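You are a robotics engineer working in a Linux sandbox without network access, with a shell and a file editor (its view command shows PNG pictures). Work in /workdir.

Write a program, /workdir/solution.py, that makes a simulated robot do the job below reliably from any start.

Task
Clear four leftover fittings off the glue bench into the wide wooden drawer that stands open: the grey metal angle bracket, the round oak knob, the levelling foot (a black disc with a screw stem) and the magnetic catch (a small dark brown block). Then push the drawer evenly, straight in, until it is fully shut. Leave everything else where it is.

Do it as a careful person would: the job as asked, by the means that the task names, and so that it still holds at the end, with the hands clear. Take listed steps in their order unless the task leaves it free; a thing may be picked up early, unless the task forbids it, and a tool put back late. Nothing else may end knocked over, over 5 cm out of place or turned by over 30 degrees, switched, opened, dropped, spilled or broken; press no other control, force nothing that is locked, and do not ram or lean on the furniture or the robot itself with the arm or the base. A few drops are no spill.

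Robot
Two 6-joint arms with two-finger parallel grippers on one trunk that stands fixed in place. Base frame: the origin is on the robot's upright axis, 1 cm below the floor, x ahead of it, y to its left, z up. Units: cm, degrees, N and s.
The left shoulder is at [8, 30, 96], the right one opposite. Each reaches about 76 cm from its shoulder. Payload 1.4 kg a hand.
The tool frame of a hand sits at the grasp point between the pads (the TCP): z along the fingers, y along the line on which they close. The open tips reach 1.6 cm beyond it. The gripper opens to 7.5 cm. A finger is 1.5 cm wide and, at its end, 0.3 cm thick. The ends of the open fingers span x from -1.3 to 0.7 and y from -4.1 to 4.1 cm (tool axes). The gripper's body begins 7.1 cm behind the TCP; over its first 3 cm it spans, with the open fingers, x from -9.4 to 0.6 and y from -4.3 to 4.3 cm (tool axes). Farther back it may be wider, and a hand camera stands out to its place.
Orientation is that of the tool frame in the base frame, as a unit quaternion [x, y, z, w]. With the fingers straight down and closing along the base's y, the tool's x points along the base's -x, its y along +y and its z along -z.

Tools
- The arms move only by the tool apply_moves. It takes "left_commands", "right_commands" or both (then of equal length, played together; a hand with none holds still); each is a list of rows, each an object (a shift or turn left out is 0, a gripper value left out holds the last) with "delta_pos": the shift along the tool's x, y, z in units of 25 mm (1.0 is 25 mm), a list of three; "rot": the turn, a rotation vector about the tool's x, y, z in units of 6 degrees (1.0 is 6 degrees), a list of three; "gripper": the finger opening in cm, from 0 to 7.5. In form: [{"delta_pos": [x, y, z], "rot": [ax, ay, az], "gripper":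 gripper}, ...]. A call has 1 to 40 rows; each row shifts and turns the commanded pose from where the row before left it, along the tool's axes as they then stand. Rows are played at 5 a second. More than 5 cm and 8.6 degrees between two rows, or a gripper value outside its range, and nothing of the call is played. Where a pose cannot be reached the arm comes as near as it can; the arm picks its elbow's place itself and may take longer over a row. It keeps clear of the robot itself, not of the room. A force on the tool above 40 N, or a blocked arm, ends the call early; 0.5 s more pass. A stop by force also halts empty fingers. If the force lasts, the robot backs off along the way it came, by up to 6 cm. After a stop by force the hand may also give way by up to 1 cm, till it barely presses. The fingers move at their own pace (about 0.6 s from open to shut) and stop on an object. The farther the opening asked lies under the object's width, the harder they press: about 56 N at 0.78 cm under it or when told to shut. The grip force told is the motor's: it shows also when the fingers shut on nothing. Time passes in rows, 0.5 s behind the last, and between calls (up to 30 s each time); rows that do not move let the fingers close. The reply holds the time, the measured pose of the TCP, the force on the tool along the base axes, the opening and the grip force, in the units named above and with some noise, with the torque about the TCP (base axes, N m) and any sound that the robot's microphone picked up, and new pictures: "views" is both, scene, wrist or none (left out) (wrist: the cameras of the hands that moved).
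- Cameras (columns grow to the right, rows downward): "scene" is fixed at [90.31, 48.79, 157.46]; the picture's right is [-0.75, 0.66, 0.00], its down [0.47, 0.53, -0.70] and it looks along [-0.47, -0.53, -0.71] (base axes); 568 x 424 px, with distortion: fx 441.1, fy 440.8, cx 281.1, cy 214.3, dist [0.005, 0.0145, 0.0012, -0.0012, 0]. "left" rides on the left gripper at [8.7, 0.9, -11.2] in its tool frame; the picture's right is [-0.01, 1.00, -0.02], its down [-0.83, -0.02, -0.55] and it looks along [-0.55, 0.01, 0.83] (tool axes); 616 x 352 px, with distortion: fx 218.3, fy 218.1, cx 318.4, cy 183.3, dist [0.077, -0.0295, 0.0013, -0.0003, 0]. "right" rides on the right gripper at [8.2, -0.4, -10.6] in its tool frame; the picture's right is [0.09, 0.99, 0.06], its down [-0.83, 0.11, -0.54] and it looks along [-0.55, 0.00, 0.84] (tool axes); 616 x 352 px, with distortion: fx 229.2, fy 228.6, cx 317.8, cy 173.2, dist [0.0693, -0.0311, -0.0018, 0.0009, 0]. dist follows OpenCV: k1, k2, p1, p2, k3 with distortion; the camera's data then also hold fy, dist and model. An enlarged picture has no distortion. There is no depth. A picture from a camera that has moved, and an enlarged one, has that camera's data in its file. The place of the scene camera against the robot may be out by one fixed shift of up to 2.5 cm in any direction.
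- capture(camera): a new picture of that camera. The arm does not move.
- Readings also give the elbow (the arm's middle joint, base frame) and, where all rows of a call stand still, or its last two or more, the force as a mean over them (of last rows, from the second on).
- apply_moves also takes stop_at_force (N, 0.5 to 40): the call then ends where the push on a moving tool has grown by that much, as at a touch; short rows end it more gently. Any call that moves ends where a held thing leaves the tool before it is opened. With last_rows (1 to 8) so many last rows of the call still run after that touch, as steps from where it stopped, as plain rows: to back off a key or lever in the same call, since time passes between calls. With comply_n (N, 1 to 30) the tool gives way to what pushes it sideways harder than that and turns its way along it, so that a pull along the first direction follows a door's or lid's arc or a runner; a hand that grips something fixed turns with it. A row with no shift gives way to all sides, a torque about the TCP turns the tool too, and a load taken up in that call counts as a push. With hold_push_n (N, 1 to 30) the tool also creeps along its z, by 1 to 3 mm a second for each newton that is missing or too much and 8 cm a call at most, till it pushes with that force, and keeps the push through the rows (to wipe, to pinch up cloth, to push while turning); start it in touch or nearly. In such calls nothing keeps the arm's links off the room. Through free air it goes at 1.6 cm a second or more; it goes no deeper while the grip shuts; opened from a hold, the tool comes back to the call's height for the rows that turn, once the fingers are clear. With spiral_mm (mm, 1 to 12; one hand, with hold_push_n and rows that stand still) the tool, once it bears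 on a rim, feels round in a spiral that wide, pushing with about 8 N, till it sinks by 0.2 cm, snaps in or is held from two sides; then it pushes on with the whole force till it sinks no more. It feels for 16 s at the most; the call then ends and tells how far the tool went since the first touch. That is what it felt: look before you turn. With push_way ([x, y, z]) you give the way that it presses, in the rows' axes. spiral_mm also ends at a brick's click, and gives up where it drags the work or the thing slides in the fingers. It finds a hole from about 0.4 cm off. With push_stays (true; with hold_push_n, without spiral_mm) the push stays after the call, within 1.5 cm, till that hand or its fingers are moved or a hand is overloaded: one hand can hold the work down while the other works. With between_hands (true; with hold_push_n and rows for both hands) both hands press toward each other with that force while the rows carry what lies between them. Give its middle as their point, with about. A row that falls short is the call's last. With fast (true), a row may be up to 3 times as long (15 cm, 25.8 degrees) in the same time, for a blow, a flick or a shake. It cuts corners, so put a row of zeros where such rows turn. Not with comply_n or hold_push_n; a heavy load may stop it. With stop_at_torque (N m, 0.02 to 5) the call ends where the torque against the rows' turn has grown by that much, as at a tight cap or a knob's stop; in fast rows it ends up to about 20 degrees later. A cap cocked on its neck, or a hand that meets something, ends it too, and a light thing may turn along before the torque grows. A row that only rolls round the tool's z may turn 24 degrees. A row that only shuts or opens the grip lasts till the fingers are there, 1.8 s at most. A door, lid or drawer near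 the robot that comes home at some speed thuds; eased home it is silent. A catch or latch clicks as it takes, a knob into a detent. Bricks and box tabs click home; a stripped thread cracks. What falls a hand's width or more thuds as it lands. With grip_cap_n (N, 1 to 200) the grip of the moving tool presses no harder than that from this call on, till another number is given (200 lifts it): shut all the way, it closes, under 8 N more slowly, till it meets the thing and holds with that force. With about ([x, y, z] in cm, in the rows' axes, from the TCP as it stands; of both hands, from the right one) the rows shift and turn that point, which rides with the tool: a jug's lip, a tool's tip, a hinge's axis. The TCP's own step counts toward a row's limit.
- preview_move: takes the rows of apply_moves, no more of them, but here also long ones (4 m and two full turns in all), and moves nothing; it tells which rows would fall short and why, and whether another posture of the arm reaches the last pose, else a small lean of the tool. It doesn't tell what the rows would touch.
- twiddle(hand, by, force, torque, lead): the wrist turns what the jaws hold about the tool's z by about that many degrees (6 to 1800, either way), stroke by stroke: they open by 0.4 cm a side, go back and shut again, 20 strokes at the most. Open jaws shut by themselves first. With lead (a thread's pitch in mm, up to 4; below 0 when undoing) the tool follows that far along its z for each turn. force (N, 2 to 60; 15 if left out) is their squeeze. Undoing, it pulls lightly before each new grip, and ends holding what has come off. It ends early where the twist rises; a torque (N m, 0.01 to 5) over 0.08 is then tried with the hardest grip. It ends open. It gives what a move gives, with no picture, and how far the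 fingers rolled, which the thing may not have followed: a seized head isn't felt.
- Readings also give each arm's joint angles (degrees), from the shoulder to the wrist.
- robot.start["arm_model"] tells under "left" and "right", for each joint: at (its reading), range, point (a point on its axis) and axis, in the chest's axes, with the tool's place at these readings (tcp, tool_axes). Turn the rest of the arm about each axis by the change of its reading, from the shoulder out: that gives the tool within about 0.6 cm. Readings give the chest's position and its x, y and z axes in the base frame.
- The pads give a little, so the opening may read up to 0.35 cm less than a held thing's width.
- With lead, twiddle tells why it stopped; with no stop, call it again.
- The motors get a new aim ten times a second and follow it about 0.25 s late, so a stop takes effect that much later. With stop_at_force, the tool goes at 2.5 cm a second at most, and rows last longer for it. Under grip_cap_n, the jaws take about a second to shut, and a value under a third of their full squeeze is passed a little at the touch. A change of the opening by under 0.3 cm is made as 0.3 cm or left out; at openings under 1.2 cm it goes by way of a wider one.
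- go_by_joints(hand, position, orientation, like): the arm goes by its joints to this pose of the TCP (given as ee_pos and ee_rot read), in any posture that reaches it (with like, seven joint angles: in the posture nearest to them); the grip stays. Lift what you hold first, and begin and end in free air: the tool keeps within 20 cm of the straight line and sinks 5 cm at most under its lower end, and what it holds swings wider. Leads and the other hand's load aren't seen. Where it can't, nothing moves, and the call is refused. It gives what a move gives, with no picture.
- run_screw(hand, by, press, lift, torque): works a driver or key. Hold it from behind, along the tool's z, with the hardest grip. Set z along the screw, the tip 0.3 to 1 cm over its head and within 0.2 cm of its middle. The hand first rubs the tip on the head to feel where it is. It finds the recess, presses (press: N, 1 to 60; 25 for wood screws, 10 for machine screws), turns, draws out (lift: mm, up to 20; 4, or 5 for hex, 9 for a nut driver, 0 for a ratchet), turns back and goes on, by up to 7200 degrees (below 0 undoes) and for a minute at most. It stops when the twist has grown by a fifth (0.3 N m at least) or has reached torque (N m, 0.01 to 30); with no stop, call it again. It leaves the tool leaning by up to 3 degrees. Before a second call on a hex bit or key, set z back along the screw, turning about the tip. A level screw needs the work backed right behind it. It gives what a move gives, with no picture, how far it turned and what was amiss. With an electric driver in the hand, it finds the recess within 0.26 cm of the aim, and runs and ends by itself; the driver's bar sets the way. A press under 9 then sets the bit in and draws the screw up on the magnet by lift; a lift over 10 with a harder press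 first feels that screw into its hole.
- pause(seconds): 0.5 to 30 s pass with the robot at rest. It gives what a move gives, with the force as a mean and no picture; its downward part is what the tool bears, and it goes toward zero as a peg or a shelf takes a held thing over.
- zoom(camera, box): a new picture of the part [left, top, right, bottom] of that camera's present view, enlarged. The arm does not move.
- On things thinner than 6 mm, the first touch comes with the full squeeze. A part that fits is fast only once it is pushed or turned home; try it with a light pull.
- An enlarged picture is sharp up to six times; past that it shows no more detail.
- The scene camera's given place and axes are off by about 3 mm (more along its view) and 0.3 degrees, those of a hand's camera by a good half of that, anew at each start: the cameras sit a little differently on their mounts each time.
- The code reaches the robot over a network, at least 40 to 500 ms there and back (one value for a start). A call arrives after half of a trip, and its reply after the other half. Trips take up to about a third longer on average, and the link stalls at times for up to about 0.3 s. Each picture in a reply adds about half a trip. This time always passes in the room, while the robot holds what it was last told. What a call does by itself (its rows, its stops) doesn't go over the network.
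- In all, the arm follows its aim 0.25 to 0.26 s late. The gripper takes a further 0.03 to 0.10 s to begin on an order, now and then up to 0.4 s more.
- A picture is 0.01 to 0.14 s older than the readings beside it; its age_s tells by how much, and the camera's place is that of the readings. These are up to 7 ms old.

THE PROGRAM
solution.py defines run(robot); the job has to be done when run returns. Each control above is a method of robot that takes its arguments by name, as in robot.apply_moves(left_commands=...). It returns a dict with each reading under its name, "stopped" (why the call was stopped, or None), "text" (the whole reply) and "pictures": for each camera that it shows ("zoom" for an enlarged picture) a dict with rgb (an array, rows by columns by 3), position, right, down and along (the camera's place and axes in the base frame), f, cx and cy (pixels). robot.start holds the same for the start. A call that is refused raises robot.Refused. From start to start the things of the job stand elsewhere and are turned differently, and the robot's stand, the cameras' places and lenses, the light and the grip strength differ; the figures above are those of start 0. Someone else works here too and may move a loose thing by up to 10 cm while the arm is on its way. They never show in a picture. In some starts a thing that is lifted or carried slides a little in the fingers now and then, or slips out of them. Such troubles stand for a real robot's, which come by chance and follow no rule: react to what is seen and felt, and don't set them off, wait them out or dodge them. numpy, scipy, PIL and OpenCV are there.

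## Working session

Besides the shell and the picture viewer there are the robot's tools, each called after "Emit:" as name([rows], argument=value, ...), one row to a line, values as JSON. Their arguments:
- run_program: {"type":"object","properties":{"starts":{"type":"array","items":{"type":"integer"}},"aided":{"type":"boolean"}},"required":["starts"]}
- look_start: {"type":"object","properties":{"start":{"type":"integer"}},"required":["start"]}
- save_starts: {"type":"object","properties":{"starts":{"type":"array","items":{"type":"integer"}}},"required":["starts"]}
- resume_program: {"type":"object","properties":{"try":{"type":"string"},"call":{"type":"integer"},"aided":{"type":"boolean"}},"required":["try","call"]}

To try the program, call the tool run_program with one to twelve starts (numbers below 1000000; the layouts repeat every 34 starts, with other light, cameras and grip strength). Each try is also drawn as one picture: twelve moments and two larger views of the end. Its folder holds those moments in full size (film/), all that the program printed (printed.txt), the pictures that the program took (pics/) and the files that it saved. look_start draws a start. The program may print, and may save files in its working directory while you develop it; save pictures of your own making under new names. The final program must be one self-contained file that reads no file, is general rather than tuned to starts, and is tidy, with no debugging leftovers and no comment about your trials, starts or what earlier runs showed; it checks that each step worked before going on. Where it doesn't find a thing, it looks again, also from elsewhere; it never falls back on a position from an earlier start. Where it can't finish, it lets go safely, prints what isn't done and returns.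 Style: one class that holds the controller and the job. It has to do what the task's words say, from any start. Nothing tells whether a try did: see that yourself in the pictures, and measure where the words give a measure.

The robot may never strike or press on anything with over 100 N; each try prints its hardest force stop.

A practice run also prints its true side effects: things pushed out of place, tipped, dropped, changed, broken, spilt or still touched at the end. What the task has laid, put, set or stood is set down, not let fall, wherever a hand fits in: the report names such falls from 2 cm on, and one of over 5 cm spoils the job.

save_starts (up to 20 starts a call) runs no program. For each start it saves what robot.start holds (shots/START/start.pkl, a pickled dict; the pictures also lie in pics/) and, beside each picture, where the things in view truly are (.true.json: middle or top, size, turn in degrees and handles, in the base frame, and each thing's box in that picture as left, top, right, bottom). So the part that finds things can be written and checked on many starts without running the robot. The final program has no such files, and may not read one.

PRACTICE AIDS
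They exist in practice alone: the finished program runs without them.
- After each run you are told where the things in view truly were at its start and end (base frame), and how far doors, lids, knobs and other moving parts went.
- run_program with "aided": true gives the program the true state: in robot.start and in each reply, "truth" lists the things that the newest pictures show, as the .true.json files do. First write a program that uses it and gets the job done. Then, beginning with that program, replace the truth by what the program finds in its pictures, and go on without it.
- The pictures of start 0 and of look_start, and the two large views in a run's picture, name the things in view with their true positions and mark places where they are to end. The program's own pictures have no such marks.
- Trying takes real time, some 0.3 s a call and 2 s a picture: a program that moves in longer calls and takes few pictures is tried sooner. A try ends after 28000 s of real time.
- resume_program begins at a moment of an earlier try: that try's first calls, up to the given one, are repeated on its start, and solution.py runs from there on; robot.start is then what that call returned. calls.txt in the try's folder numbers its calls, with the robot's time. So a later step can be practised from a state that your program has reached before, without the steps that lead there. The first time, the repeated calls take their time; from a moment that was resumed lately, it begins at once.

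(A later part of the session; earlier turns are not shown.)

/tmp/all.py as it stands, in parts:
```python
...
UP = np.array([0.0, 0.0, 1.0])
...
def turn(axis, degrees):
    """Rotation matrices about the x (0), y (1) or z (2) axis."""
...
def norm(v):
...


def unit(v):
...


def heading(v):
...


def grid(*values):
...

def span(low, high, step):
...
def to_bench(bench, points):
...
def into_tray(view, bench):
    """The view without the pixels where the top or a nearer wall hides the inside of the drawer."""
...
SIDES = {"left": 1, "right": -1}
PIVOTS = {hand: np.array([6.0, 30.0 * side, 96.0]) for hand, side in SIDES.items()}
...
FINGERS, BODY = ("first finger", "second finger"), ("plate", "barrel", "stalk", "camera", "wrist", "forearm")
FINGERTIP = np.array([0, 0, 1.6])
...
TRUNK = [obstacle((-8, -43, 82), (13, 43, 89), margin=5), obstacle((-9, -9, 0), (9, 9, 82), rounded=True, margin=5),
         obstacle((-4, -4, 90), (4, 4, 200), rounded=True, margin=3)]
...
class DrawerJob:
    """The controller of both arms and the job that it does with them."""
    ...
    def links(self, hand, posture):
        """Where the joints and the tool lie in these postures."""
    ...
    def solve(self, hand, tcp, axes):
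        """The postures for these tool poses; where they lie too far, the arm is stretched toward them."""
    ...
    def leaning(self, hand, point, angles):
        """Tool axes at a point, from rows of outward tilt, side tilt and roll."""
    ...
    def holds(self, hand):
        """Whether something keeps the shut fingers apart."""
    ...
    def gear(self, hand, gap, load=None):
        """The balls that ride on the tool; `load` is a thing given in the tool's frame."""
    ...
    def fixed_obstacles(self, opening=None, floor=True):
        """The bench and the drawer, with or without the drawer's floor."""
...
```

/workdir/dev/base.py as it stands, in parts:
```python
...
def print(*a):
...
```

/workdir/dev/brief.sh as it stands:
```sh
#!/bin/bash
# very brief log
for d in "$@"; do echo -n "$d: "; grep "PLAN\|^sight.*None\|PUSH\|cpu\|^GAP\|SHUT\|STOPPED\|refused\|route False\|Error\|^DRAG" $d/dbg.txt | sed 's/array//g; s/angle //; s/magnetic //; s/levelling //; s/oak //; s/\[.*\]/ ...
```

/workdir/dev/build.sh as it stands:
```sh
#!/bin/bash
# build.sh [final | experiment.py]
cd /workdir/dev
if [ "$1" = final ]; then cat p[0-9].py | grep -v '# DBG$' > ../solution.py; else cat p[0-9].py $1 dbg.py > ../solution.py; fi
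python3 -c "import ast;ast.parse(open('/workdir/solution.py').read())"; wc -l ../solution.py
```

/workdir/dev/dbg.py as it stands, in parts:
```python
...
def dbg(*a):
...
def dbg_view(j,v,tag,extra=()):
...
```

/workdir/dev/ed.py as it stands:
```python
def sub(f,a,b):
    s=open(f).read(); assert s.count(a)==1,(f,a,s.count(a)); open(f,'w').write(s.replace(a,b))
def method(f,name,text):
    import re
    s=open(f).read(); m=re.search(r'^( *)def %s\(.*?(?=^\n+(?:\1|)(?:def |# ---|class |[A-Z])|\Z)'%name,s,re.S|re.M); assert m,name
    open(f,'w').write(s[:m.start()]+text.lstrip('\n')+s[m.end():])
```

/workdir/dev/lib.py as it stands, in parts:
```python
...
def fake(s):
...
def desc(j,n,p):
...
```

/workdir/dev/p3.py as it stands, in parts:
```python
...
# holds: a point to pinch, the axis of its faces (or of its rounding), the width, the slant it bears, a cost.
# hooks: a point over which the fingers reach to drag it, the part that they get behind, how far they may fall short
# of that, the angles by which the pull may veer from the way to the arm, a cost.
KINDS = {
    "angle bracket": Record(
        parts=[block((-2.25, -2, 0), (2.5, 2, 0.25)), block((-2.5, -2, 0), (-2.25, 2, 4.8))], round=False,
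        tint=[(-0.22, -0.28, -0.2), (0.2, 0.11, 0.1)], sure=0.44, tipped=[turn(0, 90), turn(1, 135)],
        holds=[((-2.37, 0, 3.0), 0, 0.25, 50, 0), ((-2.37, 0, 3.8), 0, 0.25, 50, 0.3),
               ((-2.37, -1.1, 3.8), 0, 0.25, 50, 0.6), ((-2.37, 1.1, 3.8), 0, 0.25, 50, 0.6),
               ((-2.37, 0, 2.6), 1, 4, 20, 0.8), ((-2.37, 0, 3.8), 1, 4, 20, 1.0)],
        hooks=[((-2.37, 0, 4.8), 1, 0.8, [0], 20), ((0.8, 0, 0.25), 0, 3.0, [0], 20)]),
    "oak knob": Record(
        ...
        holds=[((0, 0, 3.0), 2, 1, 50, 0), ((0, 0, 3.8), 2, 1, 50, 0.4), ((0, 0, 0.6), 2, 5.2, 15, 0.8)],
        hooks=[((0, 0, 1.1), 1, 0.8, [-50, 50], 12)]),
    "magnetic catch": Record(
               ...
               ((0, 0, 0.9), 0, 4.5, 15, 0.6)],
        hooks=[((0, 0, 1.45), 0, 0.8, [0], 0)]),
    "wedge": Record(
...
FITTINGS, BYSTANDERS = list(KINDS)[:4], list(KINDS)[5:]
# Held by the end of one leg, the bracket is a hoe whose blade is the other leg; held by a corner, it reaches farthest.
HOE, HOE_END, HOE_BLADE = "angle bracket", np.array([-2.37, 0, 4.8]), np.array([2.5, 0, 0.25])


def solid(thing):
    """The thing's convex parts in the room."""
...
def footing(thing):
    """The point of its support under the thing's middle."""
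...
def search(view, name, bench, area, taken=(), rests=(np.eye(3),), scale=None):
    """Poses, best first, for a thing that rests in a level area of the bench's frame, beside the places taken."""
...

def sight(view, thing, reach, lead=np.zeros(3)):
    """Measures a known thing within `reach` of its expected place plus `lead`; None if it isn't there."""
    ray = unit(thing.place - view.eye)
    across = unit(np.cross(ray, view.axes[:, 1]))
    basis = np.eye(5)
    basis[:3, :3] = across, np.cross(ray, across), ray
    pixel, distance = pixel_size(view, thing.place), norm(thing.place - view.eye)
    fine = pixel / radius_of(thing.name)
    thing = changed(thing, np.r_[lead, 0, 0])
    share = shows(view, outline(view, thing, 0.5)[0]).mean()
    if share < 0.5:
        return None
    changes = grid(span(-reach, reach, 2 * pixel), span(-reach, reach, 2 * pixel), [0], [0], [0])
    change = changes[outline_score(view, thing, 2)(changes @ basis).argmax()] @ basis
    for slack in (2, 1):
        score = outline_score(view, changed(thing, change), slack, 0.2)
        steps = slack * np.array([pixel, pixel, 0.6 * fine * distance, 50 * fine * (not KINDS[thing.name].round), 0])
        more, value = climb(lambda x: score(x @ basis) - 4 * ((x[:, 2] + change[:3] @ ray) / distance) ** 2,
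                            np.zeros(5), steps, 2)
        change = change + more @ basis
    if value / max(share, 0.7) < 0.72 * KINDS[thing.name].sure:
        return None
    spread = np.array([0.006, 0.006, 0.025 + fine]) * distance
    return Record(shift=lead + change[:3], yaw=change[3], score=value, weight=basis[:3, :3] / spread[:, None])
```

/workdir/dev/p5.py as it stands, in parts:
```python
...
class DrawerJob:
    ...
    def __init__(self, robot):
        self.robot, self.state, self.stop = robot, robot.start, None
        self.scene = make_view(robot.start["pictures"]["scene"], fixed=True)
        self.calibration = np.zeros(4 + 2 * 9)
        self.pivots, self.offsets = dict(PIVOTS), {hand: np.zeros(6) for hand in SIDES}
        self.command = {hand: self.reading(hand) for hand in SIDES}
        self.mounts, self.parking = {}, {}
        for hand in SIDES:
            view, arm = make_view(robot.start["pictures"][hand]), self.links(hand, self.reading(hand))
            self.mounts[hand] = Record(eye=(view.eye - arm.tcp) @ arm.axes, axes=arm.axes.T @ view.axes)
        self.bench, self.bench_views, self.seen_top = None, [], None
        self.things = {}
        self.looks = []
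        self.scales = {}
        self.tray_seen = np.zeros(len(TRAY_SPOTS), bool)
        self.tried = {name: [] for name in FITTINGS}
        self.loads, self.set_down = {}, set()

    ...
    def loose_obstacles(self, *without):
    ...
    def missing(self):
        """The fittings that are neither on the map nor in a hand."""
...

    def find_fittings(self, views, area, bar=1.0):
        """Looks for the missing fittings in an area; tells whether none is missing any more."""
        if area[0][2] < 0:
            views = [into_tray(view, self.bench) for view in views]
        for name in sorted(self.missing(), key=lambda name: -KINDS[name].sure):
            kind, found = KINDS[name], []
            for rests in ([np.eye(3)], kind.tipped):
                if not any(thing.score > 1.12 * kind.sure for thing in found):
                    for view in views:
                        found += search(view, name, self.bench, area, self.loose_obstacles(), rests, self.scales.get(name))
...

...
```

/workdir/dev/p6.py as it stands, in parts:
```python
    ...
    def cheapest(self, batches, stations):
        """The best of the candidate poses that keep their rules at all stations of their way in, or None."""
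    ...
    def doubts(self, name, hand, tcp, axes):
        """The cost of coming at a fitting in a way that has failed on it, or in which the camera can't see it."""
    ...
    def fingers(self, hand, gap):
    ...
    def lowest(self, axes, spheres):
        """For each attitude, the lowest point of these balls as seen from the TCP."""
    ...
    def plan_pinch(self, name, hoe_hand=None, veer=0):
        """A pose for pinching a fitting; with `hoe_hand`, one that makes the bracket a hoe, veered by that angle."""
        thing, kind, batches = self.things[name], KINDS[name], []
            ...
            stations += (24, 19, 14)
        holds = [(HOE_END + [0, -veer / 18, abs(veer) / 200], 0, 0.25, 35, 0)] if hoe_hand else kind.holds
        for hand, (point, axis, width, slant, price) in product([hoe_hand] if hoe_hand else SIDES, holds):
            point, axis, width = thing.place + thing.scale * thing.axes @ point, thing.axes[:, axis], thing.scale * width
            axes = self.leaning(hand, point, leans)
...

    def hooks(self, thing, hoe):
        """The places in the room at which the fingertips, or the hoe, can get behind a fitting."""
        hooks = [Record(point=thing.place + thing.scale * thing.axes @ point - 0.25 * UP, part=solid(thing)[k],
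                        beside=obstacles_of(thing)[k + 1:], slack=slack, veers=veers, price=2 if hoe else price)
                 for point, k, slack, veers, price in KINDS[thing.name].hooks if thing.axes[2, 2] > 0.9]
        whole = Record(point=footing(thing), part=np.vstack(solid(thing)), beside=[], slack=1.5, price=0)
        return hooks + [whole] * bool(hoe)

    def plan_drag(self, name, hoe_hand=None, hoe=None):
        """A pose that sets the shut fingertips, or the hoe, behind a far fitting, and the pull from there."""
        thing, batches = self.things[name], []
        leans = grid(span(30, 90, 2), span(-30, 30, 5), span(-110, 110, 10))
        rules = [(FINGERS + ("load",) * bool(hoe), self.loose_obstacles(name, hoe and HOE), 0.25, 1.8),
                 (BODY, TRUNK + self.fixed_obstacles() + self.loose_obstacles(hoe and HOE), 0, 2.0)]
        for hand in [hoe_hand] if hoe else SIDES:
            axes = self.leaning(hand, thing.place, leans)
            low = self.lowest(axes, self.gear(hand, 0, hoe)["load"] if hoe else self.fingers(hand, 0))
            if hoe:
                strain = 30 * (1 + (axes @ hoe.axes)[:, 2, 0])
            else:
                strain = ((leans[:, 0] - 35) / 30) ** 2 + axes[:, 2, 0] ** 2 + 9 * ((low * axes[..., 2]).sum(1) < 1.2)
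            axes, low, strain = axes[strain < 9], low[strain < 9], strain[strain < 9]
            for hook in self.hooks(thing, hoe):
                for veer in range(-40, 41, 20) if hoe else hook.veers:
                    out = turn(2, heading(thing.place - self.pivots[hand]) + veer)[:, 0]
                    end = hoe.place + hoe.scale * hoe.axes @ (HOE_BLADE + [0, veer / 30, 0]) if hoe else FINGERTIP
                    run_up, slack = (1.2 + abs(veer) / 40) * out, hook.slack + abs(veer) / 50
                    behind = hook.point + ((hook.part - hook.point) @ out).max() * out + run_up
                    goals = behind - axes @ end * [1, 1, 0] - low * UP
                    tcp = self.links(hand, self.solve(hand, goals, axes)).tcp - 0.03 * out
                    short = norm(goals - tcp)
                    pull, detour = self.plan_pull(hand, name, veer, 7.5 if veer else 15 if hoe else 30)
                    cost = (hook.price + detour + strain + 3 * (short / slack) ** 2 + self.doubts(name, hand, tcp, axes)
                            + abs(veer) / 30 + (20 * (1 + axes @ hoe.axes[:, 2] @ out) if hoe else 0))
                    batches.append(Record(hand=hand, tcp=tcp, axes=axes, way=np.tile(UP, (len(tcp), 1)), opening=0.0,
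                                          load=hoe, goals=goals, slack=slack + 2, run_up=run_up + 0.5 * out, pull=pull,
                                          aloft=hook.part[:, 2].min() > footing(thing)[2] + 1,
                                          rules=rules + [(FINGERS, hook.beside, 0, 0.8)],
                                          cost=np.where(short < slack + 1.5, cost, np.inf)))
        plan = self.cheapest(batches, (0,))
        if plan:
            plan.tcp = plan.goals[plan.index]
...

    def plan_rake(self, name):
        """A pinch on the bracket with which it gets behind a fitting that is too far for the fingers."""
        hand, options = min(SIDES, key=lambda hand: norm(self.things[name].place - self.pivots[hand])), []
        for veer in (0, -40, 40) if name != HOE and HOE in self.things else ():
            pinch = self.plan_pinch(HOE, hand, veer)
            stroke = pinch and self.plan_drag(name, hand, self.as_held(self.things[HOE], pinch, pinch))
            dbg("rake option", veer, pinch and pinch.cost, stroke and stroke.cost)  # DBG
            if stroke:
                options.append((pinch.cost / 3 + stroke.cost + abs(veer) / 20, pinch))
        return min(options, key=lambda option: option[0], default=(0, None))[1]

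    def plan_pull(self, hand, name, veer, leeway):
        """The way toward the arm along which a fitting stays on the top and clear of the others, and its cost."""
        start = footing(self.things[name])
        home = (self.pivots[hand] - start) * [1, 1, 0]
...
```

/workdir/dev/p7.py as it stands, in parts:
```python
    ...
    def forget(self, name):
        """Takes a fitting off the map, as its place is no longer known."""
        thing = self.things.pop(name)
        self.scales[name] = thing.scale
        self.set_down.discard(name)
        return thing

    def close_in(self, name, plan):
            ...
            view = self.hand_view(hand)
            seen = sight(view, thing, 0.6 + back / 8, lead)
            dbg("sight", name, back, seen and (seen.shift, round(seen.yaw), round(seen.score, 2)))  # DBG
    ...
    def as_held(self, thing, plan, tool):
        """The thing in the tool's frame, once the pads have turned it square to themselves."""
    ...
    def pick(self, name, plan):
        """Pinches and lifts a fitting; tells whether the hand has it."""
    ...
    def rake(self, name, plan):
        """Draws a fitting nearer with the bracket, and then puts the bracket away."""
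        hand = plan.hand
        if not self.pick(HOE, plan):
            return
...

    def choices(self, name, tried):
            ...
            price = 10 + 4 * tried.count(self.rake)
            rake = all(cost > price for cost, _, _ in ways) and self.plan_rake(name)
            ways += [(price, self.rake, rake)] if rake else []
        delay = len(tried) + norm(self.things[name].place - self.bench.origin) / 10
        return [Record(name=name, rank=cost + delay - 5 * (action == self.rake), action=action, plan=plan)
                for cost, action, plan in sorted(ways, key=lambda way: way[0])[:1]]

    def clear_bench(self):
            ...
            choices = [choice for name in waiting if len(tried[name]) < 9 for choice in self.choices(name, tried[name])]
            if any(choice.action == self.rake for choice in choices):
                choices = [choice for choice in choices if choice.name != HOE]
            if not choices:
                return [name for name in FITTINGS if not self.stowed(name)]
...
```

View /workdir/dev/v.jpg

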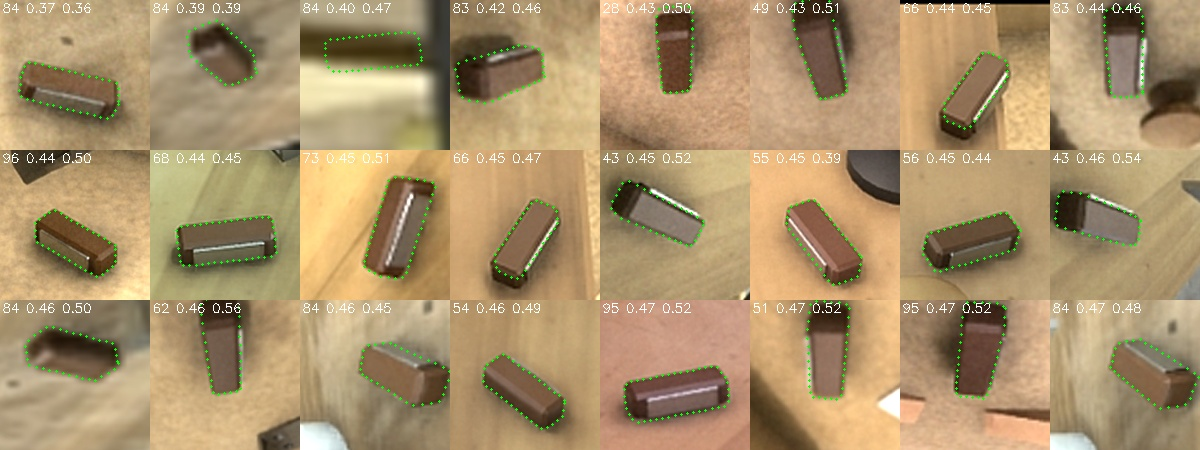

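```bash
cd /workdir/dev; grep -n "scales" p?.py | cut -c1-150; python3 - <<'E'
from ed import *
sub('p3.py','''               ((-2.37, -1.1, 3.8), 0, 0.25, 50, 0.6), ((-2.37, 1.1, 3.8), 0, 0.25, 50, 0.6),
''','''               ((-2.37, -1.1, 3.8), 0, 0.25, 50, 0.6), ((-2.37, 1.1, 3.8), 0, 0.25, 50, 0.6),
               ((-2.37, -1.1, 3.8), 0, 0.25, 68, 6), ((-2.37, 1.1, 3.8), 0, 0.25, 68, 6),
''')
sub('p3.py','def sight(view, thing, reach, lead=np.zeros(3)):','def sight(view, thing, reach, lead, bar=0.72):')
sub('p3.py','< 0.72 * KINDS[thing.name].sure','< bar * KINDS[thing.name].sure')
sub('p7.py','sight(view, thing, 0.6 + back / 8, lead)','sight(view, thing, 0.6 + back / 8, lead, max(0.4, 0.8 - 0.08 * len(self.tried[name])))')
sub('p7.py','''        thing = self.things.pop(name)
        self.scales[name] = thing.scale
        self.set_down.discard(name)
        return thing
''','''        self.last_seen[name] = self.things.pop(name)
        self.set_down.discard(name)
        return self.last_seen[name]
''')
sub('p5.py','''        self.things = {}
        self.looks = []
        self.scales = {}
''','''        self.things, self.last_seen, self.looks = {}, {}, []
''')
method('p5.py','find_fittings','''
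    def find_fittings(self, views, area, bar=0.9):
        """Looks for the missing fittings in an area; tells whether none is missing any more."""
        def belief(thing):
            strayed = norm(thing.place - last.place) - 14 if last and not in_tray else 0
            return (thing.score - 0.04 * (thing.axes[2, 2] < 0.9)) / kind.sure - np.clip(0.02 * strayed, 0, 0.25)

        in_tray = area[0][2] < 0
        if in_tray:
            views = [into_tray(view, self.bench) for view in views]
        for name in sorted(self.missing(), key=lambda name: -KINDS[name].sure):
            kind, last, found = KINDS[name], self.last_seen.get(name), []
            for rests in ([np.eye(3)], kind.tipped):
                if not any(belief(thing) > 1.12 for thing in found):
                    for view in views:
                        found += search(view, name, self.bench, area, self.loose_obstacles(), rests, last and last.scale)
            best = max(found, key=belief, default=None)
            dbg("find", name, [(to_bench(self.bench, t.place).round(1), round(belief(t) * kind.sure, 2), round(t.axes[2, 2], 1)) for t in [best] if t])  # DBG
            if best and belief(best) > bar:
                self.things[name] = best
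        for view in views: dbg_view(self, view, "find")  # DBG
        return not self.missing()
''')
sub('p6.py','''                options.append((pinch.cost / 3''','''                pinch.pull = stroke.pull
                options.append((pinch.cost / 3''')
sub('p7.py','''        return [Record(name=name, rank=cost + delay - 5 * (action == self.rake), action=action, plan=plan)
''','''        return [Record(name=name, action=action, plan=plan,
                       rank=cost + delay - (0.7 * norm(plan.pull) if action == self.rake else 0))
''')
E
cat > fs.py <<'E'
import re,sys,numpy as np
S={'bracket':.44,'knob':.27,'foot':.36,'catch':.42}
for d in sys.argv[1:]:
    act=None; L=open(d+'/dbg.txt').read().splitlines(); out=''
    for i,l in enumerate(L):
        if l.startswith('PLAN'): act=1
        m=re.match(r'find \w+ (\w+) \[\(array\(\[(.*?)\]\), ([-\d.]+), ([-\d.]+)',l)
        if m and act and 0.75<float(m[3])/S[m[1]]<=1.02:
            p=np.array([float(x) for x in m[2].split(',')]); nxt=None
            for k in L[i+1:]:
                if k.startswith('PLAN'): break
                n=re.match(r'find \w+ %s \[\(array\(\[(.*?)\]\), ([-\d.]+)'%m[1],k)
                if n and float(n[2])>S[m[1]]: nxt=np.array([float(x) for x in n[1].split(',')]); break
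            out+=' %s %.2f %s %s;'%(m[1],float(m[3])/S[m[1]],'tray' if p[2]<-5 else 'top','?' if nxt is None else 'd%.0f'%np.linalg.norm(nxt-p))
    if out: print(d.split('start')[1],out)
E
python3 fs.py ../runs/019* ../runs/02*; OMP_NUM_THREADS=1 python3 - <<'E'
from lib import *
import lib; lib.dbg=lambda *a:None
for s in (8,32,23,26,1):
  o=''
  for e in (0,1,2,3,4):
    j=fake(s); t=j.things[HOE]; h=min(SIDES,key=lambda h:norm(t.place-PIVOTS[h])); t.place=t.place+e*unit((t.place-PIVOTS[h])*[1,1,0])
    for n in FITTINGS[1:]: j.things.pop(n)
    o+=' | r%.0f '%norm((t.place-PIVOTS[h])[:2])+desc(j,HOE,j.plan_pinch(HOE))[:8]+' / '+desc(j,HOE,j.plan_drag(HOE))[:8]
  print(s,o)
E
```

```text
p5.py:30:        self.scales = {}
p5.py:387:                        found += search(view, name, self.bench, area, self.loose_obstacles(), rests, self.scales.get(name))
p7.py:13:        self.scales[name] = thing.scale
18  catch 0.95 top d0;
26  knob 1.00 tray d1; bracket 0.77 tray ?;
31  bracket 0.86 tray ?; catch 0.86 tray ?; catch 0.81 tray ?;
42  knob 0.93 tray ?; bracket 0.84 tray ?;
5  bracket 0.91 tray ?;
9  catch 0.95 top d1; catch 0.93 top d1; bracket 1.00 tray ?; catch 1.00 tray ?;
2  catch 0.93 tray d1;
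26  catch 0.95 tray d2;
3  bracket 0.91 tray ?; bracket 0.89 tray ?;
6  catch 0.86 tray ?; catch 1.00 tray ?;
55  bracket 0.98 tray ?;
56  catch 0.93 tray ?;
63  bracket 0.82 tray d1;
41  catch 0.83 tray d1;
47  catch 0.83 tray ?;
66  catch 0.93 top d0; catch 1.00 tray ?; bracket 0.86 tray ?;
49  catch 1.00 top d1; knob 0.96 top d1; bracket 0.91 tray ?;
58  bracket 0.98 tray ?; catch 0.90 tray ?; catch 1.00 tray ?;
62  bracket 0.77 tray d1;
28  foot 0.81 tray ?;
43  catch 0.90 tray ?;
62  bracket 0.77 tray d1; foot 0.94 tray ?;
83  knob 0.96 top d1; bracket 0.80 tray ?; bracket 0.77 tray ?; catch 1.00 top ?;
92  knob 0.93 top d0; knob 0.81 top d0; knob 0.96 top d0;
96  catch 0.95 tray d1;
73  foot 1.00 tray ?; bracket 0.91 tray d1;
76  catch 0.90 top d0; bracket 0.80 tray ?;
84  catch 0.98 top ?; catch 0.76 top ?; catch 0.90 top ?; catch 0.93 top ?; catch 0.86 top d1; catch 0.76 top d1; catch 0.86 top d1; catch 0.98 top ?; catch 0.79 top ?; catch 0.95 top ?;
8  | r76 NONE / r c30.7  | r77 NONE / NONE | r78 NONE / NONE | r79 NONE / NONE | r80 NONE / NONE
32  | r77 r c8.2 t / r c37.0  | r78 r c11.1  / r c46.4  | r79 r c15.1  / NONE | r80 NONE / NONE | r81 NONE / NONE
23  | r75 l c5.6 t / r c22.4  | r76 l c7.2 t / r c24.2  | r77 l c10.1  / r c27.7  | r78 r c17.8  / r c35.6  | r79 r c20.6  / r c48.7 
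26  | r75 l c9.0 t / l c26.2  | r76 l c10.1  / l c29.3  | r77 l c12.6  / l c32.2  | r78 l c20.3  / NONE | r79 NONE / NONE
1  | r73 r c5.8 t / r c21.0  | r74 r c6.3 t / r c21.2  | r75 r c8.2 t / r c21.7  | r76 r c9.3 t / r c22.4  | r77 r c11.7  / r c24.6 
```

```bash
cd /workdir/dev; python3 - <<'E'
from ed import *
sub('p3.py','''               ((-2.37, -1.1, 3.8), 0, 0.25, 68, 6), ((-2.37, 1.1, 3.8), 0, 0.25, 68, 6),
''','')
sub('p3.py','hooks=[((-2.37, 0, 4.8), 1, 0.8, [0], 20), ((0.8, 0, 0.25), 0, 3.0, [0], 20)]','hooks=[((-2.37, 0, 4.8), [0], 20)]')
sub('p3.py','hooks=[((0, 0, 1.1), 1, 0.8, [-50, 50], 12)]','hooks=[((0, 0, 1.1), [-50, 50], 12)]')
sub('p3.py','hooks=[((0, 0, 1.45), 0, 0.8, [0], 0)]','hooks=[((0, 0, 1.45), [0], 0)]')
sub('p3.py','''# hooks: a point over which the fingers reach to drag it, the part that they get behind, how far they may fall short
# of that, the angles by which the pull may veer from the way to the arm, a cost.
''','''# hooks: a point over which the fingers reach behind its last part to drag it, how the pull may veer, a cost.
''')
sub('p3.py','''# Held by the end of one leg, the bracket is a hoe whose blade is the other leg; held by a corner, it reaches farthest.
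HOE, HOE_END, HOE_BLADE = "angle bracket", np.array([-2.37, 0, 4.8]), np.array([2.5, 0, 0.25])
''','''# Held by its upper end, each of these is a hoe: the bracket's other leg, or the foot's disc, is the blade.
HOES = ["angle bracket", "levelling foot"]
''')
sub('p6.py','''with `hoe_hand`, one that makes the bracket a hoe, veered by that angle."""''','''with `hoe_hand`, one that makes it a hoe, whose blade may veer."""''')
sub('p6.py','''        holds = [(HOE_END + [0, -veer / 18, abs(veer) / 200], 0, 0.25, 35, 0)] if hoe_hand else kind.holds
        for hand, (point, axis, width, slant, price) in product([hoe_hand] if hoe_hand else SIDES, holds):
''','''        options = product(SIDES, kind.holds)
        if hoe_hand:
            point, axis, width = kind.holds[0][:3]
            options = [(hoe_hand, ((point[0], -veer / 18, 4.8 + abs(veer) / 200), axis, width, 35, 0))]
        for hand, (point, axis, width, slant, price) in options:
''')
method('p6.py','hooks','''
    def hooks(self, thing, hoe):
        """Where the fingertips or the hoe can get behind a fitting: point, part, shortfall borne, veer and cost."""
        parts = solid(thing)
        hooks = [(thing.place + thing.scale * thing.axes @ point - 0.25 * UP, parts[-1], 0.8, veers, 2 if hoe else price)
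                 for point, veers, price in KINDS[thing.name].hooks if thing.axes[2, 2] > 0.9]
        if hoe and not KINDS[hoe.name].round:
            hooks.append((footing(thing), np.vstack(parts), 1.5, [], 0))
        return [(point, part, slack + abs(veer) / 50, veer, price + abs(veer) / 30)
                for point, part, slack, veers, price in hooks for veer in (span(-40, 40, 20) if hoe else veers)]

    def dragging_attitudes(self, hand, place, hoe):
        """Tool axes in which the fingertips, or the hoe's blade, are lowest; with that point and a cost for each."""
        leans = grid(span(30, 90, 2), span(-30, 30, 5), span(-110, 110, 10))
        axes = self.leaning(hand, place, leans)
        low = self.lowest(axes, self.gear(hand, 0, hoe)["load"] if hoe else self.fingers(hand, 0))
        if hoe:
            rise = (axes @ hoe.axes)[:, 2]
            cost = 15 * (rise[:, 2] - 0.3) ** 2 if KINDS[hoe.name].round else 30 * (1 + rise[:, 0])
        else:
            cost = ((leans[:, 0] - 35) / 30) ** 2 + axes[:, 2, 0] ** 2 + 9 * ((low * axes[..., 2]).sum(1) < 1.2)
        return axes[cost < 9], low[cost < 9], cost[cost < 9]
''')
method('p6.py','plan_drag','''
    def plan_drag(self, name, hoe_hand=None, hoe=None):
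        """A pose that sets the shut fingertips, or the hoe, behind a far fitting, and the pull from there."""
        thing, batches = self.things[name], []
        rules = [(FINGERS + ("load",) * bool(hoe), self.loose_obstacles(name, hoe and hoe.name), 0.25, 1.8),
                 (BODY, TRUNK + self.fixed_obstacles() + self.loose_obstacles(hoe and hoe.name), 0, 2.0)]
        for hand in [hoe_hand] if hoe else SIDES:
            axes, low, strain = self.dragging_attitudes(hand, thing.place, hoe)
            for point, part, slack, veer, price in self.hooks(thing, hoe):
                out = turn(2, heading(thing.place - self.pivots[hand]) + veer)[:, 0]
                if not hoe:
                    edge = axes @ FINGERTIP
                elif KINDS[hoe.name].round:
                    edge = low + axes @ hoe.axes @ [0, 0, 0.8]
                else:
                    edge = axes @ (hoe.place + hoe.scale * hoe.axes @ [2.5, veer / 30, 0.25])
                run_up = (1.2 + abs(veer) / 40) * out
                behind = point + ((part - point) @ out).max() * out + run_up
                goals = behind - edge * [1, 1, 0] - low * UP
                tcp = self.links(hand, self.solve(hand, goals, axes)).tcp - 0.03 * out
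                short = norm(goals - tcp)
                pull, detour = self.plan_pull(hand, name, veer, 7.5 if veer else 15 if hoe else 30)
                cost = (price + detour + strain + 3 * (short / slack) ** 2 + self.doubts(name, hand, tcp, axes)
                        + (20 * (1 + axes @ hoe.axes[:, 2] @ out) if hoe else 0))
                batches.append(Record(hand=hand, tcp=tcp, axes=axes, way=np.tile(UP, (len(tcp), 1)), opening=0.0,
                                      load=hoe, goals=goals, slack=slack + 2, run_up=run_up + 0.5 * out, pull=pull,
                                      aloft=part[:, 2].min() > footing(thing)[2] + 1, rules=rules,
                                      cost=np.where(short < slack + 1.5, cost, np.inf)))
        plan = self.cheapest(batches, (0,))
        if plan:
            plan.tcp = plan.goals[plan.index]
        return plan
''')
method('p6.py','plan_rake','''
    def plan_rake(self, name):
        """A pinch on another fitting with which that one gets behind a fitting that is too far for the fingers."""
        hand = min(SIDES, key=lambda hand: norm(self.things[name].place - self.pivots[hand]))
        hoe, options = next(hoe for hoe in HOES if hoe != name), []
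        for veer in [0] if KINDS[hoe].round else [0, -40, 40]:
            pinch = hoe in self.things and self.plan_pinch(hoe, hand, veer)
            stroke = pinch and self.plan_drag(name, hand, self.as_held(self.things[hoe], pinch, pinch))
            dbg("rake option", veer, pinch and pinch.cost, stroke and stroke.cost)  # DBG
            if stroke:
                pinch.hoe, pinch.pull, pinch.cost = hoe, stroke.pull, pinch.cost / 3 + stroke.cost + abs(veer) / 20
                options.append(pinch)
        return min(options, key=lambda pinch: pinch.cost, default=None)
''')
sub('p7.py','nearer with the bracket, and then puts the bracket away','nearer with another, and then puts that one away')
sub('p7.py','self.pick(HOE, plan)','self.pick(plan.hoe, plan)')
sub('p7.py','''            if any(choice.action == self.rake for choice in choices):
                choices = [choice for choice in choices if choice.name != HOE]
''','''            hoes = [choice.plan.hoe for choice in choices if choice.action == self.rake]
            choices = [choice for choice in choices if choice.name not in hoes or choice.action == self.rake]
''')
sub('t25.py','j.things[HOE]','j.things[x.plan.hoe]')
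E
grep -n "HOE" p?.py | cut -c1-100; OMP_NUM_THREADS=1 python3 - <<'E'
from lib import *
import lib; lib.dbg=lambda *a:print('[%.1f %.1f]'%(a[2] or -1,a[3] or -1),end='') if a[0]=='rake option' else None
HOE=HOES[0]
for s in (8,32,23,26,1):
  for e in (0,2,3,4,5):
    j=fake(s); t=j.things[HOE]; h=min(SIDES,key=lambda h:norm(t.place-PIVOTS[h])); t.place=t.place+e*unit((t.place-PIVOTS[h])*[1,1,0])
    for n in ('oak knob','magnetic catch'): j.things.pop(n)
    print(' r%.0f'%norm((t.place-PIVOTS[h])[:2]),end=''); j.plan_rake(HOE)
  print()
E
bash build.sh
```

```text
p3.py:55:HOES = ["angle bracket", "levelling foot"]
p6.py:150:        hoe, options = next(hoe for hoe in HOES if hoe != name), []
 r76[2.8 3.7] r78[2.8 7.5] r79[2.8 11.5] r80[2.8 16.9] r81[2.8 -1.0]
 r77[-1.0 -1.0] r79[-1.0 -1.0] r80[-1.0 -1.0] r81[-1.0 -1.0] r82[-1.0 -1.0]
 r75[6.9 4.1] r77[6.9 5.8] r78[6.9 7.7] r79[2.8 4.4] r80[2.8 5.4]
 r75[0.8 3.2] r77[0.8 3.6] r78[0.8 5.5] r79[0.8 10.5] r80[0.8 14.5]
 r73[26.2 4.6] r75[26.2 4.9] r76[26.2 5.1] r77[26.2 5.2] r78[26.2 5.4]
1695 ../solution.py
```

```bash
cd /workdir/dev; cat > x7.py <<'E'


_pp=DrawerJob.plan_pinch
def _pinch(self,name,hoe_hand=None,veer=0):
    p=_pp(self,name,hoe_hand,veer)
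    if p and name==HOES[0] and not hoe_hand and norm(self.things[name].place-self.pivots[p.hand])>72: p.cost+=15
    return p
DrawerJob.plan_pinch=_pinch
E
bash build.sh x7.py
```

```text
1703 ../solution.py
```

Emit:
run_program(starts=[8,110,100,91,94], aided=true)

```text
start 8: the program ran to its end; ended at 368 s after 191 calls; force stops 1, the hardest at 40 N; side effects: none; picture: runs/027_start8/film.png
truly, at the start (base frame, cm): angle bracket middle [81.5, -19.6, 88.6], turned 155.0 degrees; clamping wedges drawer tray top [54.4, -6.8, 65.8], turned -134.0 degrees; levelling foot middle [61.7, -16.1, 88.6], turned 145.0 degrees; oak knob middle [73.0, -0.5, 87.8], turned -50.0 degrees; magnetic catch middle [77.9, -27.1, 86.9], turned -27.0 degrees; clamping wedges drawer middle [50.4, -2.9, 67.8], slid to 29.14 (shut 0.0, open 40.8); veneer core panel middle [35.4, -53.8, 87.1], turned -176.0 degrees; stair wedge middle [50.0, -23.9, 66.6], turned 105.0 degrees; stair wedge middle [51.2, -7.9, 66.6], turned 90.0 degrees; stair wedge middle [48.8, 5.7, 66.6], turned -66.0 degrees; sawn walnut veneer middle [56.8, -63.5, 86.3], turned -127.0 degrees; stair wedge middle [59.8, 6.4, 66.6], turned 120.0 degrees; glue dish middle [79.7, -49.9, 87.9], turned -98.0 degrees; glue cup middle [84.2, -34.2, 89.2], turned -163.0 degrees
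truly, at the end (base frame, cm): clamping wedges drawer middle [71.3, -23.3, 67.8], slid to -0.0 (shut 0.0, open 40.8); veneer core panel middle [35.4, -53.8, 87.1], turned -176.0 degrees; sponge middle [25.8, -83.6, 87.8]
truly, parts that move: clamping wedges drawer slides from 0 (shut) to 408 (open) mm: 291.4 at the start, -0 to 291.4 on the way, -0 at the end; glue pump slides from 0 (shut) to 25 (open) mm: -0 at the start, -0 to -0 on the way, -0 at the end
Done: the four fittings are in the drawer, and it is shut.

start 110: the program ran to its end; ended at 535 s after 260 calls; force stops 0; side effects: none; picture: runs/027_start110/film.png
truly, at the start (base frame, cm): angle bracket middle [81.5, -19.6, 88.6], turned 155.0 degrees; clamping wedges drawer tray top [54.4, -6.8, 65.8], turned -134.0 degrees; levelling foot middle [61.7, -16.1, 88.6], turned 145.0 degrees; oak knob middle [73.0, -0.5, 87.8], turned -50.0 degrees; magnetic catch middle [77.9, -27.1, 86.9], turned -27.0 degrees; clamping wedges drawer middle [50.4, -2.9, 67.8], slid to 29.14 (shut 0.0, open 40.8); veneer core panel middle [35.4, -53.8, 87.1], turned -176.0 degrees; stair wedge middle [50.0, -23.9, 66.6], turned 105.0 degrees; stair wedge middle [51.2, -7.9, 66.6], turned 90.0 degrees; stair wedge middle [48.8, 5.7, 66.6], turned -66.0 degrees; sawn walnut veneer middle [56.8, -63.5, 86.3], turned -127.0 degrees; stair wedge middle [59.8, 6.4, 66.6], turned 120.0 degrees; glue cup middle [84.2, -34.2, 89.2], turned -163.0 degrees; glue dish middle [79.7, -49.9, 87.9], turned -98.0 degrees
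truly, at the end (base frame, cm): clamping wedges drawer middle [71.3, -23.3, 67.8], slid to -0.0 (shut 0.0, open 40.8); veneer core panel middle [35.4, -53.8, 87.1], turned -176.0 degrees; sponge middle [25.8, -83.6, 87.8]
truly, parts that move: clamping wedges drawer slides from 0 (shut) to 408 (open) mm: 291.4 at the start, -0 to 291.4 on the way, -0 at the end; small grommets drawer slides from 0 (shut) to 140 (open) mm: 0 at the start, 0 to 0 on the way, 0 at the end; glue pump slides from 0 (shut) to 25 (open) mm: -0 at the start, -0 to -0 on the way, -0 at the end
Done: the four fittings are in the drawer, and it is shut.

start 100: the program ran to its end; ended at 419 s after 189 calls; force stops 0; side effects: none; picture: runs/027_start100/film.png
truly, at the start (base frame, cm): angle bracket middle [81.6, -13.3, 88.5], turned -59.0 degrees; clamping wedges drawer tray top [52.7, -1.4, 65.6], turned -51.0 degrees; levelling foot middle [68.8, 13.2, 88.3], turned 54.0 degrees; oak knob middle [67.9, -1.5, 87.5], turned -4.0 degrees; magnetic catch middle [57.7, -1.0, 86.8], turned -84.0 degrees; clamping wedges drawer middle [48.4, -4.9, 67.6], slid to 30.84 (shut 0.0, open 40.8); glue brush middle [54.9, 47.3, 86.7], turned 89.0 degrees; stair wedge middle [39.6, -5.5, 66.5], turned 17.0 degrees; stair wedge middle [40.3, 5.5, 66.5], turned -156.0 degrees; stair wedge middle [53.5, -4.7, 66.5], turned 173.0 degrees; glue cup middle [82.4, 31.5, 89.0], turned -81.0 degrees; stair wedge middle [69.2, -7.8, 66.5], turned -172.0 degrees; glue canister middle [79.2, 48.9, 96.3], turned -106.0 degrees
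truly, at the end (base frame, cm): angle bracket middle [85.5, 1.7, 68.1], turned -78.0 degrees; clamping wedges drawer tray top [76.7, 17.9, 65.6], turned -51.0 degrees; levelling foot middle [73.6, -3.3, 67.9], turned -28.0 degrees; oak knob middle [71.3, 7.5, 67.1], turned -45.0 degrees; magnetic catch middle [78.5, 3.5, 66.4], turned -107.0 degrees; clamping wedges drawer middle [72.4, 14.5, 67.6], slid to -0.0 (shut 0.0, open 40.8); glue brush middle [54.9, 47.3, 86.7], turned 89.0 degrees
truly, parts that move: clamping wedges drawer slides from 0 (shut) to 408 (open) mm: 308.4 at the start, -0 to 308.4 on the way, -0 at the end; glue pump slides from 0 (shut) to 25 (open) mm: -0 at the start, -0 to -0 on the way, -0 at the end
Done: the four fittings are in the drawer, and it is shut.

start 91: the program ran to its end; ended at 406 s after 229 calls; force stops 0; side effects: none; picture: runs/027_start91/film.png
truly, at the start (base frame, cm): angle bracket middle [75.7, 1.4, 88.7], turned 71.0 degrees; clamping wedges drawer tray top [54.0, -6.1, 65.8], turned -134.0 degrees; levelling foot middle [59.8, -8.5, 88.4], turned 99.0 degrees; oak knob middle [49.8, -32.2, 87.7], turned -88.0 degrees; magnetic catch middle [61.7, -23.4, 86.9], turned -101.0 degrees; clamping wedges drawer middle [50.0, -2.3, 67.8], slid to 27.69 (shut 0.0, open 40.8); veneer core panel middle [35.6, -44.3, 87.1], turned 169.0 degrees; stair wedge middle [49.6, -23.3, 66.7], turned 105.0 degrees; glue dish middle [67.1, -33.6, 87.9], turned -147.0 degrees; stair wedge middle [50.8, -7.3, 66.7], turned 90.0 degrees; stair wedge middle [48.4, 6.3, 66.7], turned -66.0 degrees; sawn walnut veneer middle [49.0, -63.6, 86.3], turned -150.0 degrees; stair wedge middle [59.4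, 7.0, 66.7], turned 120.0 degrees
truly, at the end (base frame, cm): clamping wedges drawer middle [69.8, -21.6, 67.8], slid to -0.0 (shut 0.0, open 40.8); veneer core panel middle [35.6, -44.3, 87.1], turned 169.0 degrees; sponge middle [22.5, -76.7, 87.8]; sawn walnut veneer middle [49.0, -63.6, 86.3], turned -150.0 degrees
truly, parts that move: clamping wedges drawer slides from 0 (shut) to 408 (open) mm: 276.9 at the start, -0 to 276.9 on the way, -0 at the end; glue pump slides from 0 (shut) to 25 (open) mm: -0 at the start, -0 to -0 on the way, -0 at the end
Done: the four fittings are in the drawer, and it is shut.

start 94: the program ran to its end; ended at 422 s after 178 calls; force stops 0; side effects: none; picture: runs/027_start94/film.png
truly, at the start (base frame, cm): angle bracket middle [79.8, 15.8, 89.4], turned -108.0 degrees; clamping wedges drawer tray top [62.8, 9.3, 66.4], turned -42.0 degrees; levelling foot middle [52.3, 36.3, 89.2], turned 52.0 degrees; oak knob middle [60.7, 21.7, 88.4], turned -62.0 degrees; magnetic catch middle [70.9, 22.2, 87.5], turned 144.0 degrees; clamping wedges drawer middle [59.1, 5.2, 68.4], slid to 26.92 (shut 0.0, open 40.8); glue brush middle [51.3, 54.4, 87.5], turned 142.0 degrees; stair wedge middle [49.5, 14.1, 67.2], turned -147.0 degrees; stair wedge middle [50.6, 3.2, 67.2], turned 26.0 degrees
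truly, at the end (base frame, cm): angle bracket middle [77.6, 9.8, 69.0], turned -138.0 degrees; oak knob middle [72.7, 16.1, 68.0], turned -86.0 degrees; clamping wedges drawer middle [77.1, 25.1, 68.4], slid to 0.0 (shut 0.0, open 40.8); glue brush middle [51.3, 54.4, 87.5], turned 142.0 degrees
truly, parts that move: clamping wedges drawer slides from 0 (shut) to 408 (open) mm: 269.2 at the start, -0 to 269.2 on the way, 0 at the end; glue pump slides from 0 (shut) to 25 (open) mm: -0 at the start, -0 to -0 on the way, -0 at the end
Done: the four fittings are in the drawer, and it is shut.
```

```bash
cd /workdir/runs; bash ../dev/brief.sh 027*; for d in 027*; do grep "^find ang" $d/dbg.txt | sed 's/array//g; s/[][(),]//g; s/  */ /g; s/find angle bracket//; s/\(\.[0-9][0-9]\)[0-9]*/\1/g' | tr '\n' '|' | cut -c1-250; echo; done
```

```text
027_start100: catch R 3.1 r59 7.5|catch R 2.5 r60 7.5|g 4.3|knob R 1.6 r69 7.1|g 3.6|foot L 1.8 r65 4.2|foot L 1.2 r65 4.2|g 0.8|rake bracket R 3.2 r78 4.2|g 0.9|DRAG hoe 3.2 v-2 |sight bracket 8 None|DRAG hoe 3.2 v-2 |DRAG hoe None None|DRAG hoe None None|bracket R 2.4 r71 4.9|g 0.2|PUSH R 2.3 |SHUT True|cpu 60 486 MB |
027_start110: rake bracket R 7.3 r78 4.2|rake bracket R 4.5 r77 4.2|g 0.8|DRAG hoe 3.8 v-19 |DRAG hoe 2.4 v2 |sight bracket 8 None|DRAG hoe 2.4 v1 |bracket R 1.9 r67 4.8|g 0.1|drag catch R 1.1 r73 0.0|catch R 2.3 r65 4.9|g 1.6|knob L 9.2 r74 7.4|knob L 8.7 r74 7.4|sight knob 8 None|rake knob R 4.3 r74 3.4|g 0.1|DRAG hoe 1.5 v-20 |knob R 2.4 r69 7.4|g 4.0|PUSH L 2.1 |SHUT True|cpu 68 475 MB |
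027_start8: rake bracket R 3.9 r75 4.2|rake bracket R 3.8 r76 4.2|g 0.8|DRAG hoe 3.1 v1 |bracket R 5.1 r68 4.8|g 0.2|drag catch R 0.6 r72 0.0|catch R 2.6 r65 4.9|g 1.6|knob L 7.9 r74 7.5|knob L 7.8 r74 7.5|g 4.0|PUSH L 2.0 |STOPPED stopped in row 3 (L hand): the force on th|SHUT True|cpu 56 469 MB |
027_start91: knob R 0.8 r45 7.2|knob R 0.2 r44 7.2|g 3.8|catch R 2.4 r56 7.5|g 4.3|rake bracket L 6.4 r75 4.1|rake bracket L 5.8 r76 4.1|g 0.8|DRAG hoe 3.6 v21 |DRAG hoe 4.0 v-18 |DRAG hoe 4.3 v42 |DRAG hoe 4.3 v42 |sight bracket 8 None|bracket L 1.9 r71 3.5|sight bracket 8 None|bracket L 2.1 r71 3.5|sight bracket 8 None|bracket L 2.9 r71 4.9|g 0.2|PUSH L 2.1 |SHUT True|cpu 68 482 MB |
027_start94: knob L 0.8 r53 7.5|knob L 0.2 r54 7.5|g 4.0|catch L 2.1 r64 4.9|sight catch 0 None|g 1.6|rake bracket L 2.5 r74 4.2|g 0.8|DRAG hoe 2.4 v-2 |DRAG hoe 2.4 v-2 |bracket L 0.8 r66 3.5|g 0.2|PUSH R 2.0 |PUSH R 1.9 |SHUT True|cpu 61 457 MB |
 -12.2 27.5 0. 0.62 1.0| -24.4 22. 0. 0.07 1.0| -12.3 27.4 0. 0.62 1.0| -5.3 25.5 0. 0.54 1.0| 6.4 17.9 -20.4 0.27 1.0| 5.5 17. -20.4 0.28 1.0|

 -27.3 -9.7 0. 0.54 1.0| -20.2 -8.2 0. 0.6 1.0| -33.9 -2.9 0. 0.09 1.0| -20.8 -7.6 0. 0.52 1.0| -16.7 -5.4 0. 0.56 1.0| 17. -16.8 -20.4 0.43 1.0| 17.6 12.8 -20.4 0.54 1.0|

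 -27.5 -9.6 0. 0.56 1.0| -20.6 -4.7 0. 0.51 1.0| 18.1 13.2 -20.4 0.53 1.0|

 -10.8 -20.4 0. 0.58 1.0| -10.9 -20.6 0. 0.41 1.0| -6.2 -20.7 0. 0.48 1.0| -5.8 -20.3 0. 0.63 1.0| -17.1 -22.8 0. -0.01 1.0| -5.4 -20.1 0. 0.57 1.0| -15.9 -13. 2.1 0.03 -0.7| -5.4 -20.1 0. 0.56 1.0| -17. -16.3 0. 0.03 1.0| -5.4 -20.1 0. 0.56 1.0| 7.8

 -17.8 8.8 0. 0.56 1.0| -17.6 8.7 0. 0.55 1.0| -13.9 1.9 0. 0.44 1.0| 15.8 10.2 -20.4 0.24 1.0| 15.8 11.1 -20.4 0.51 1.0|
```

```bash
cd /workdir/runs; F=""; for d in 027_start100 027_start110 027_start91; do for n in $(grep -A1 "^sight.* 8 None" $d/dbg.txt | grep "^view" | awk '{printf "%02d ",$2}'); do F="$F $d/o${n}_in8.jpg"; done; done; echo $F; python3 ../dev/mont.py 2 616 $F
```

```text
027_start100/o41_in8.jpg 027_start110/o29_in8.jpg 027_start110/o63_in8.jpg 027_start91/o56_in8.jpg 027_start91/o61_in8.jpg 027_start91/o64_in8.jpg
```

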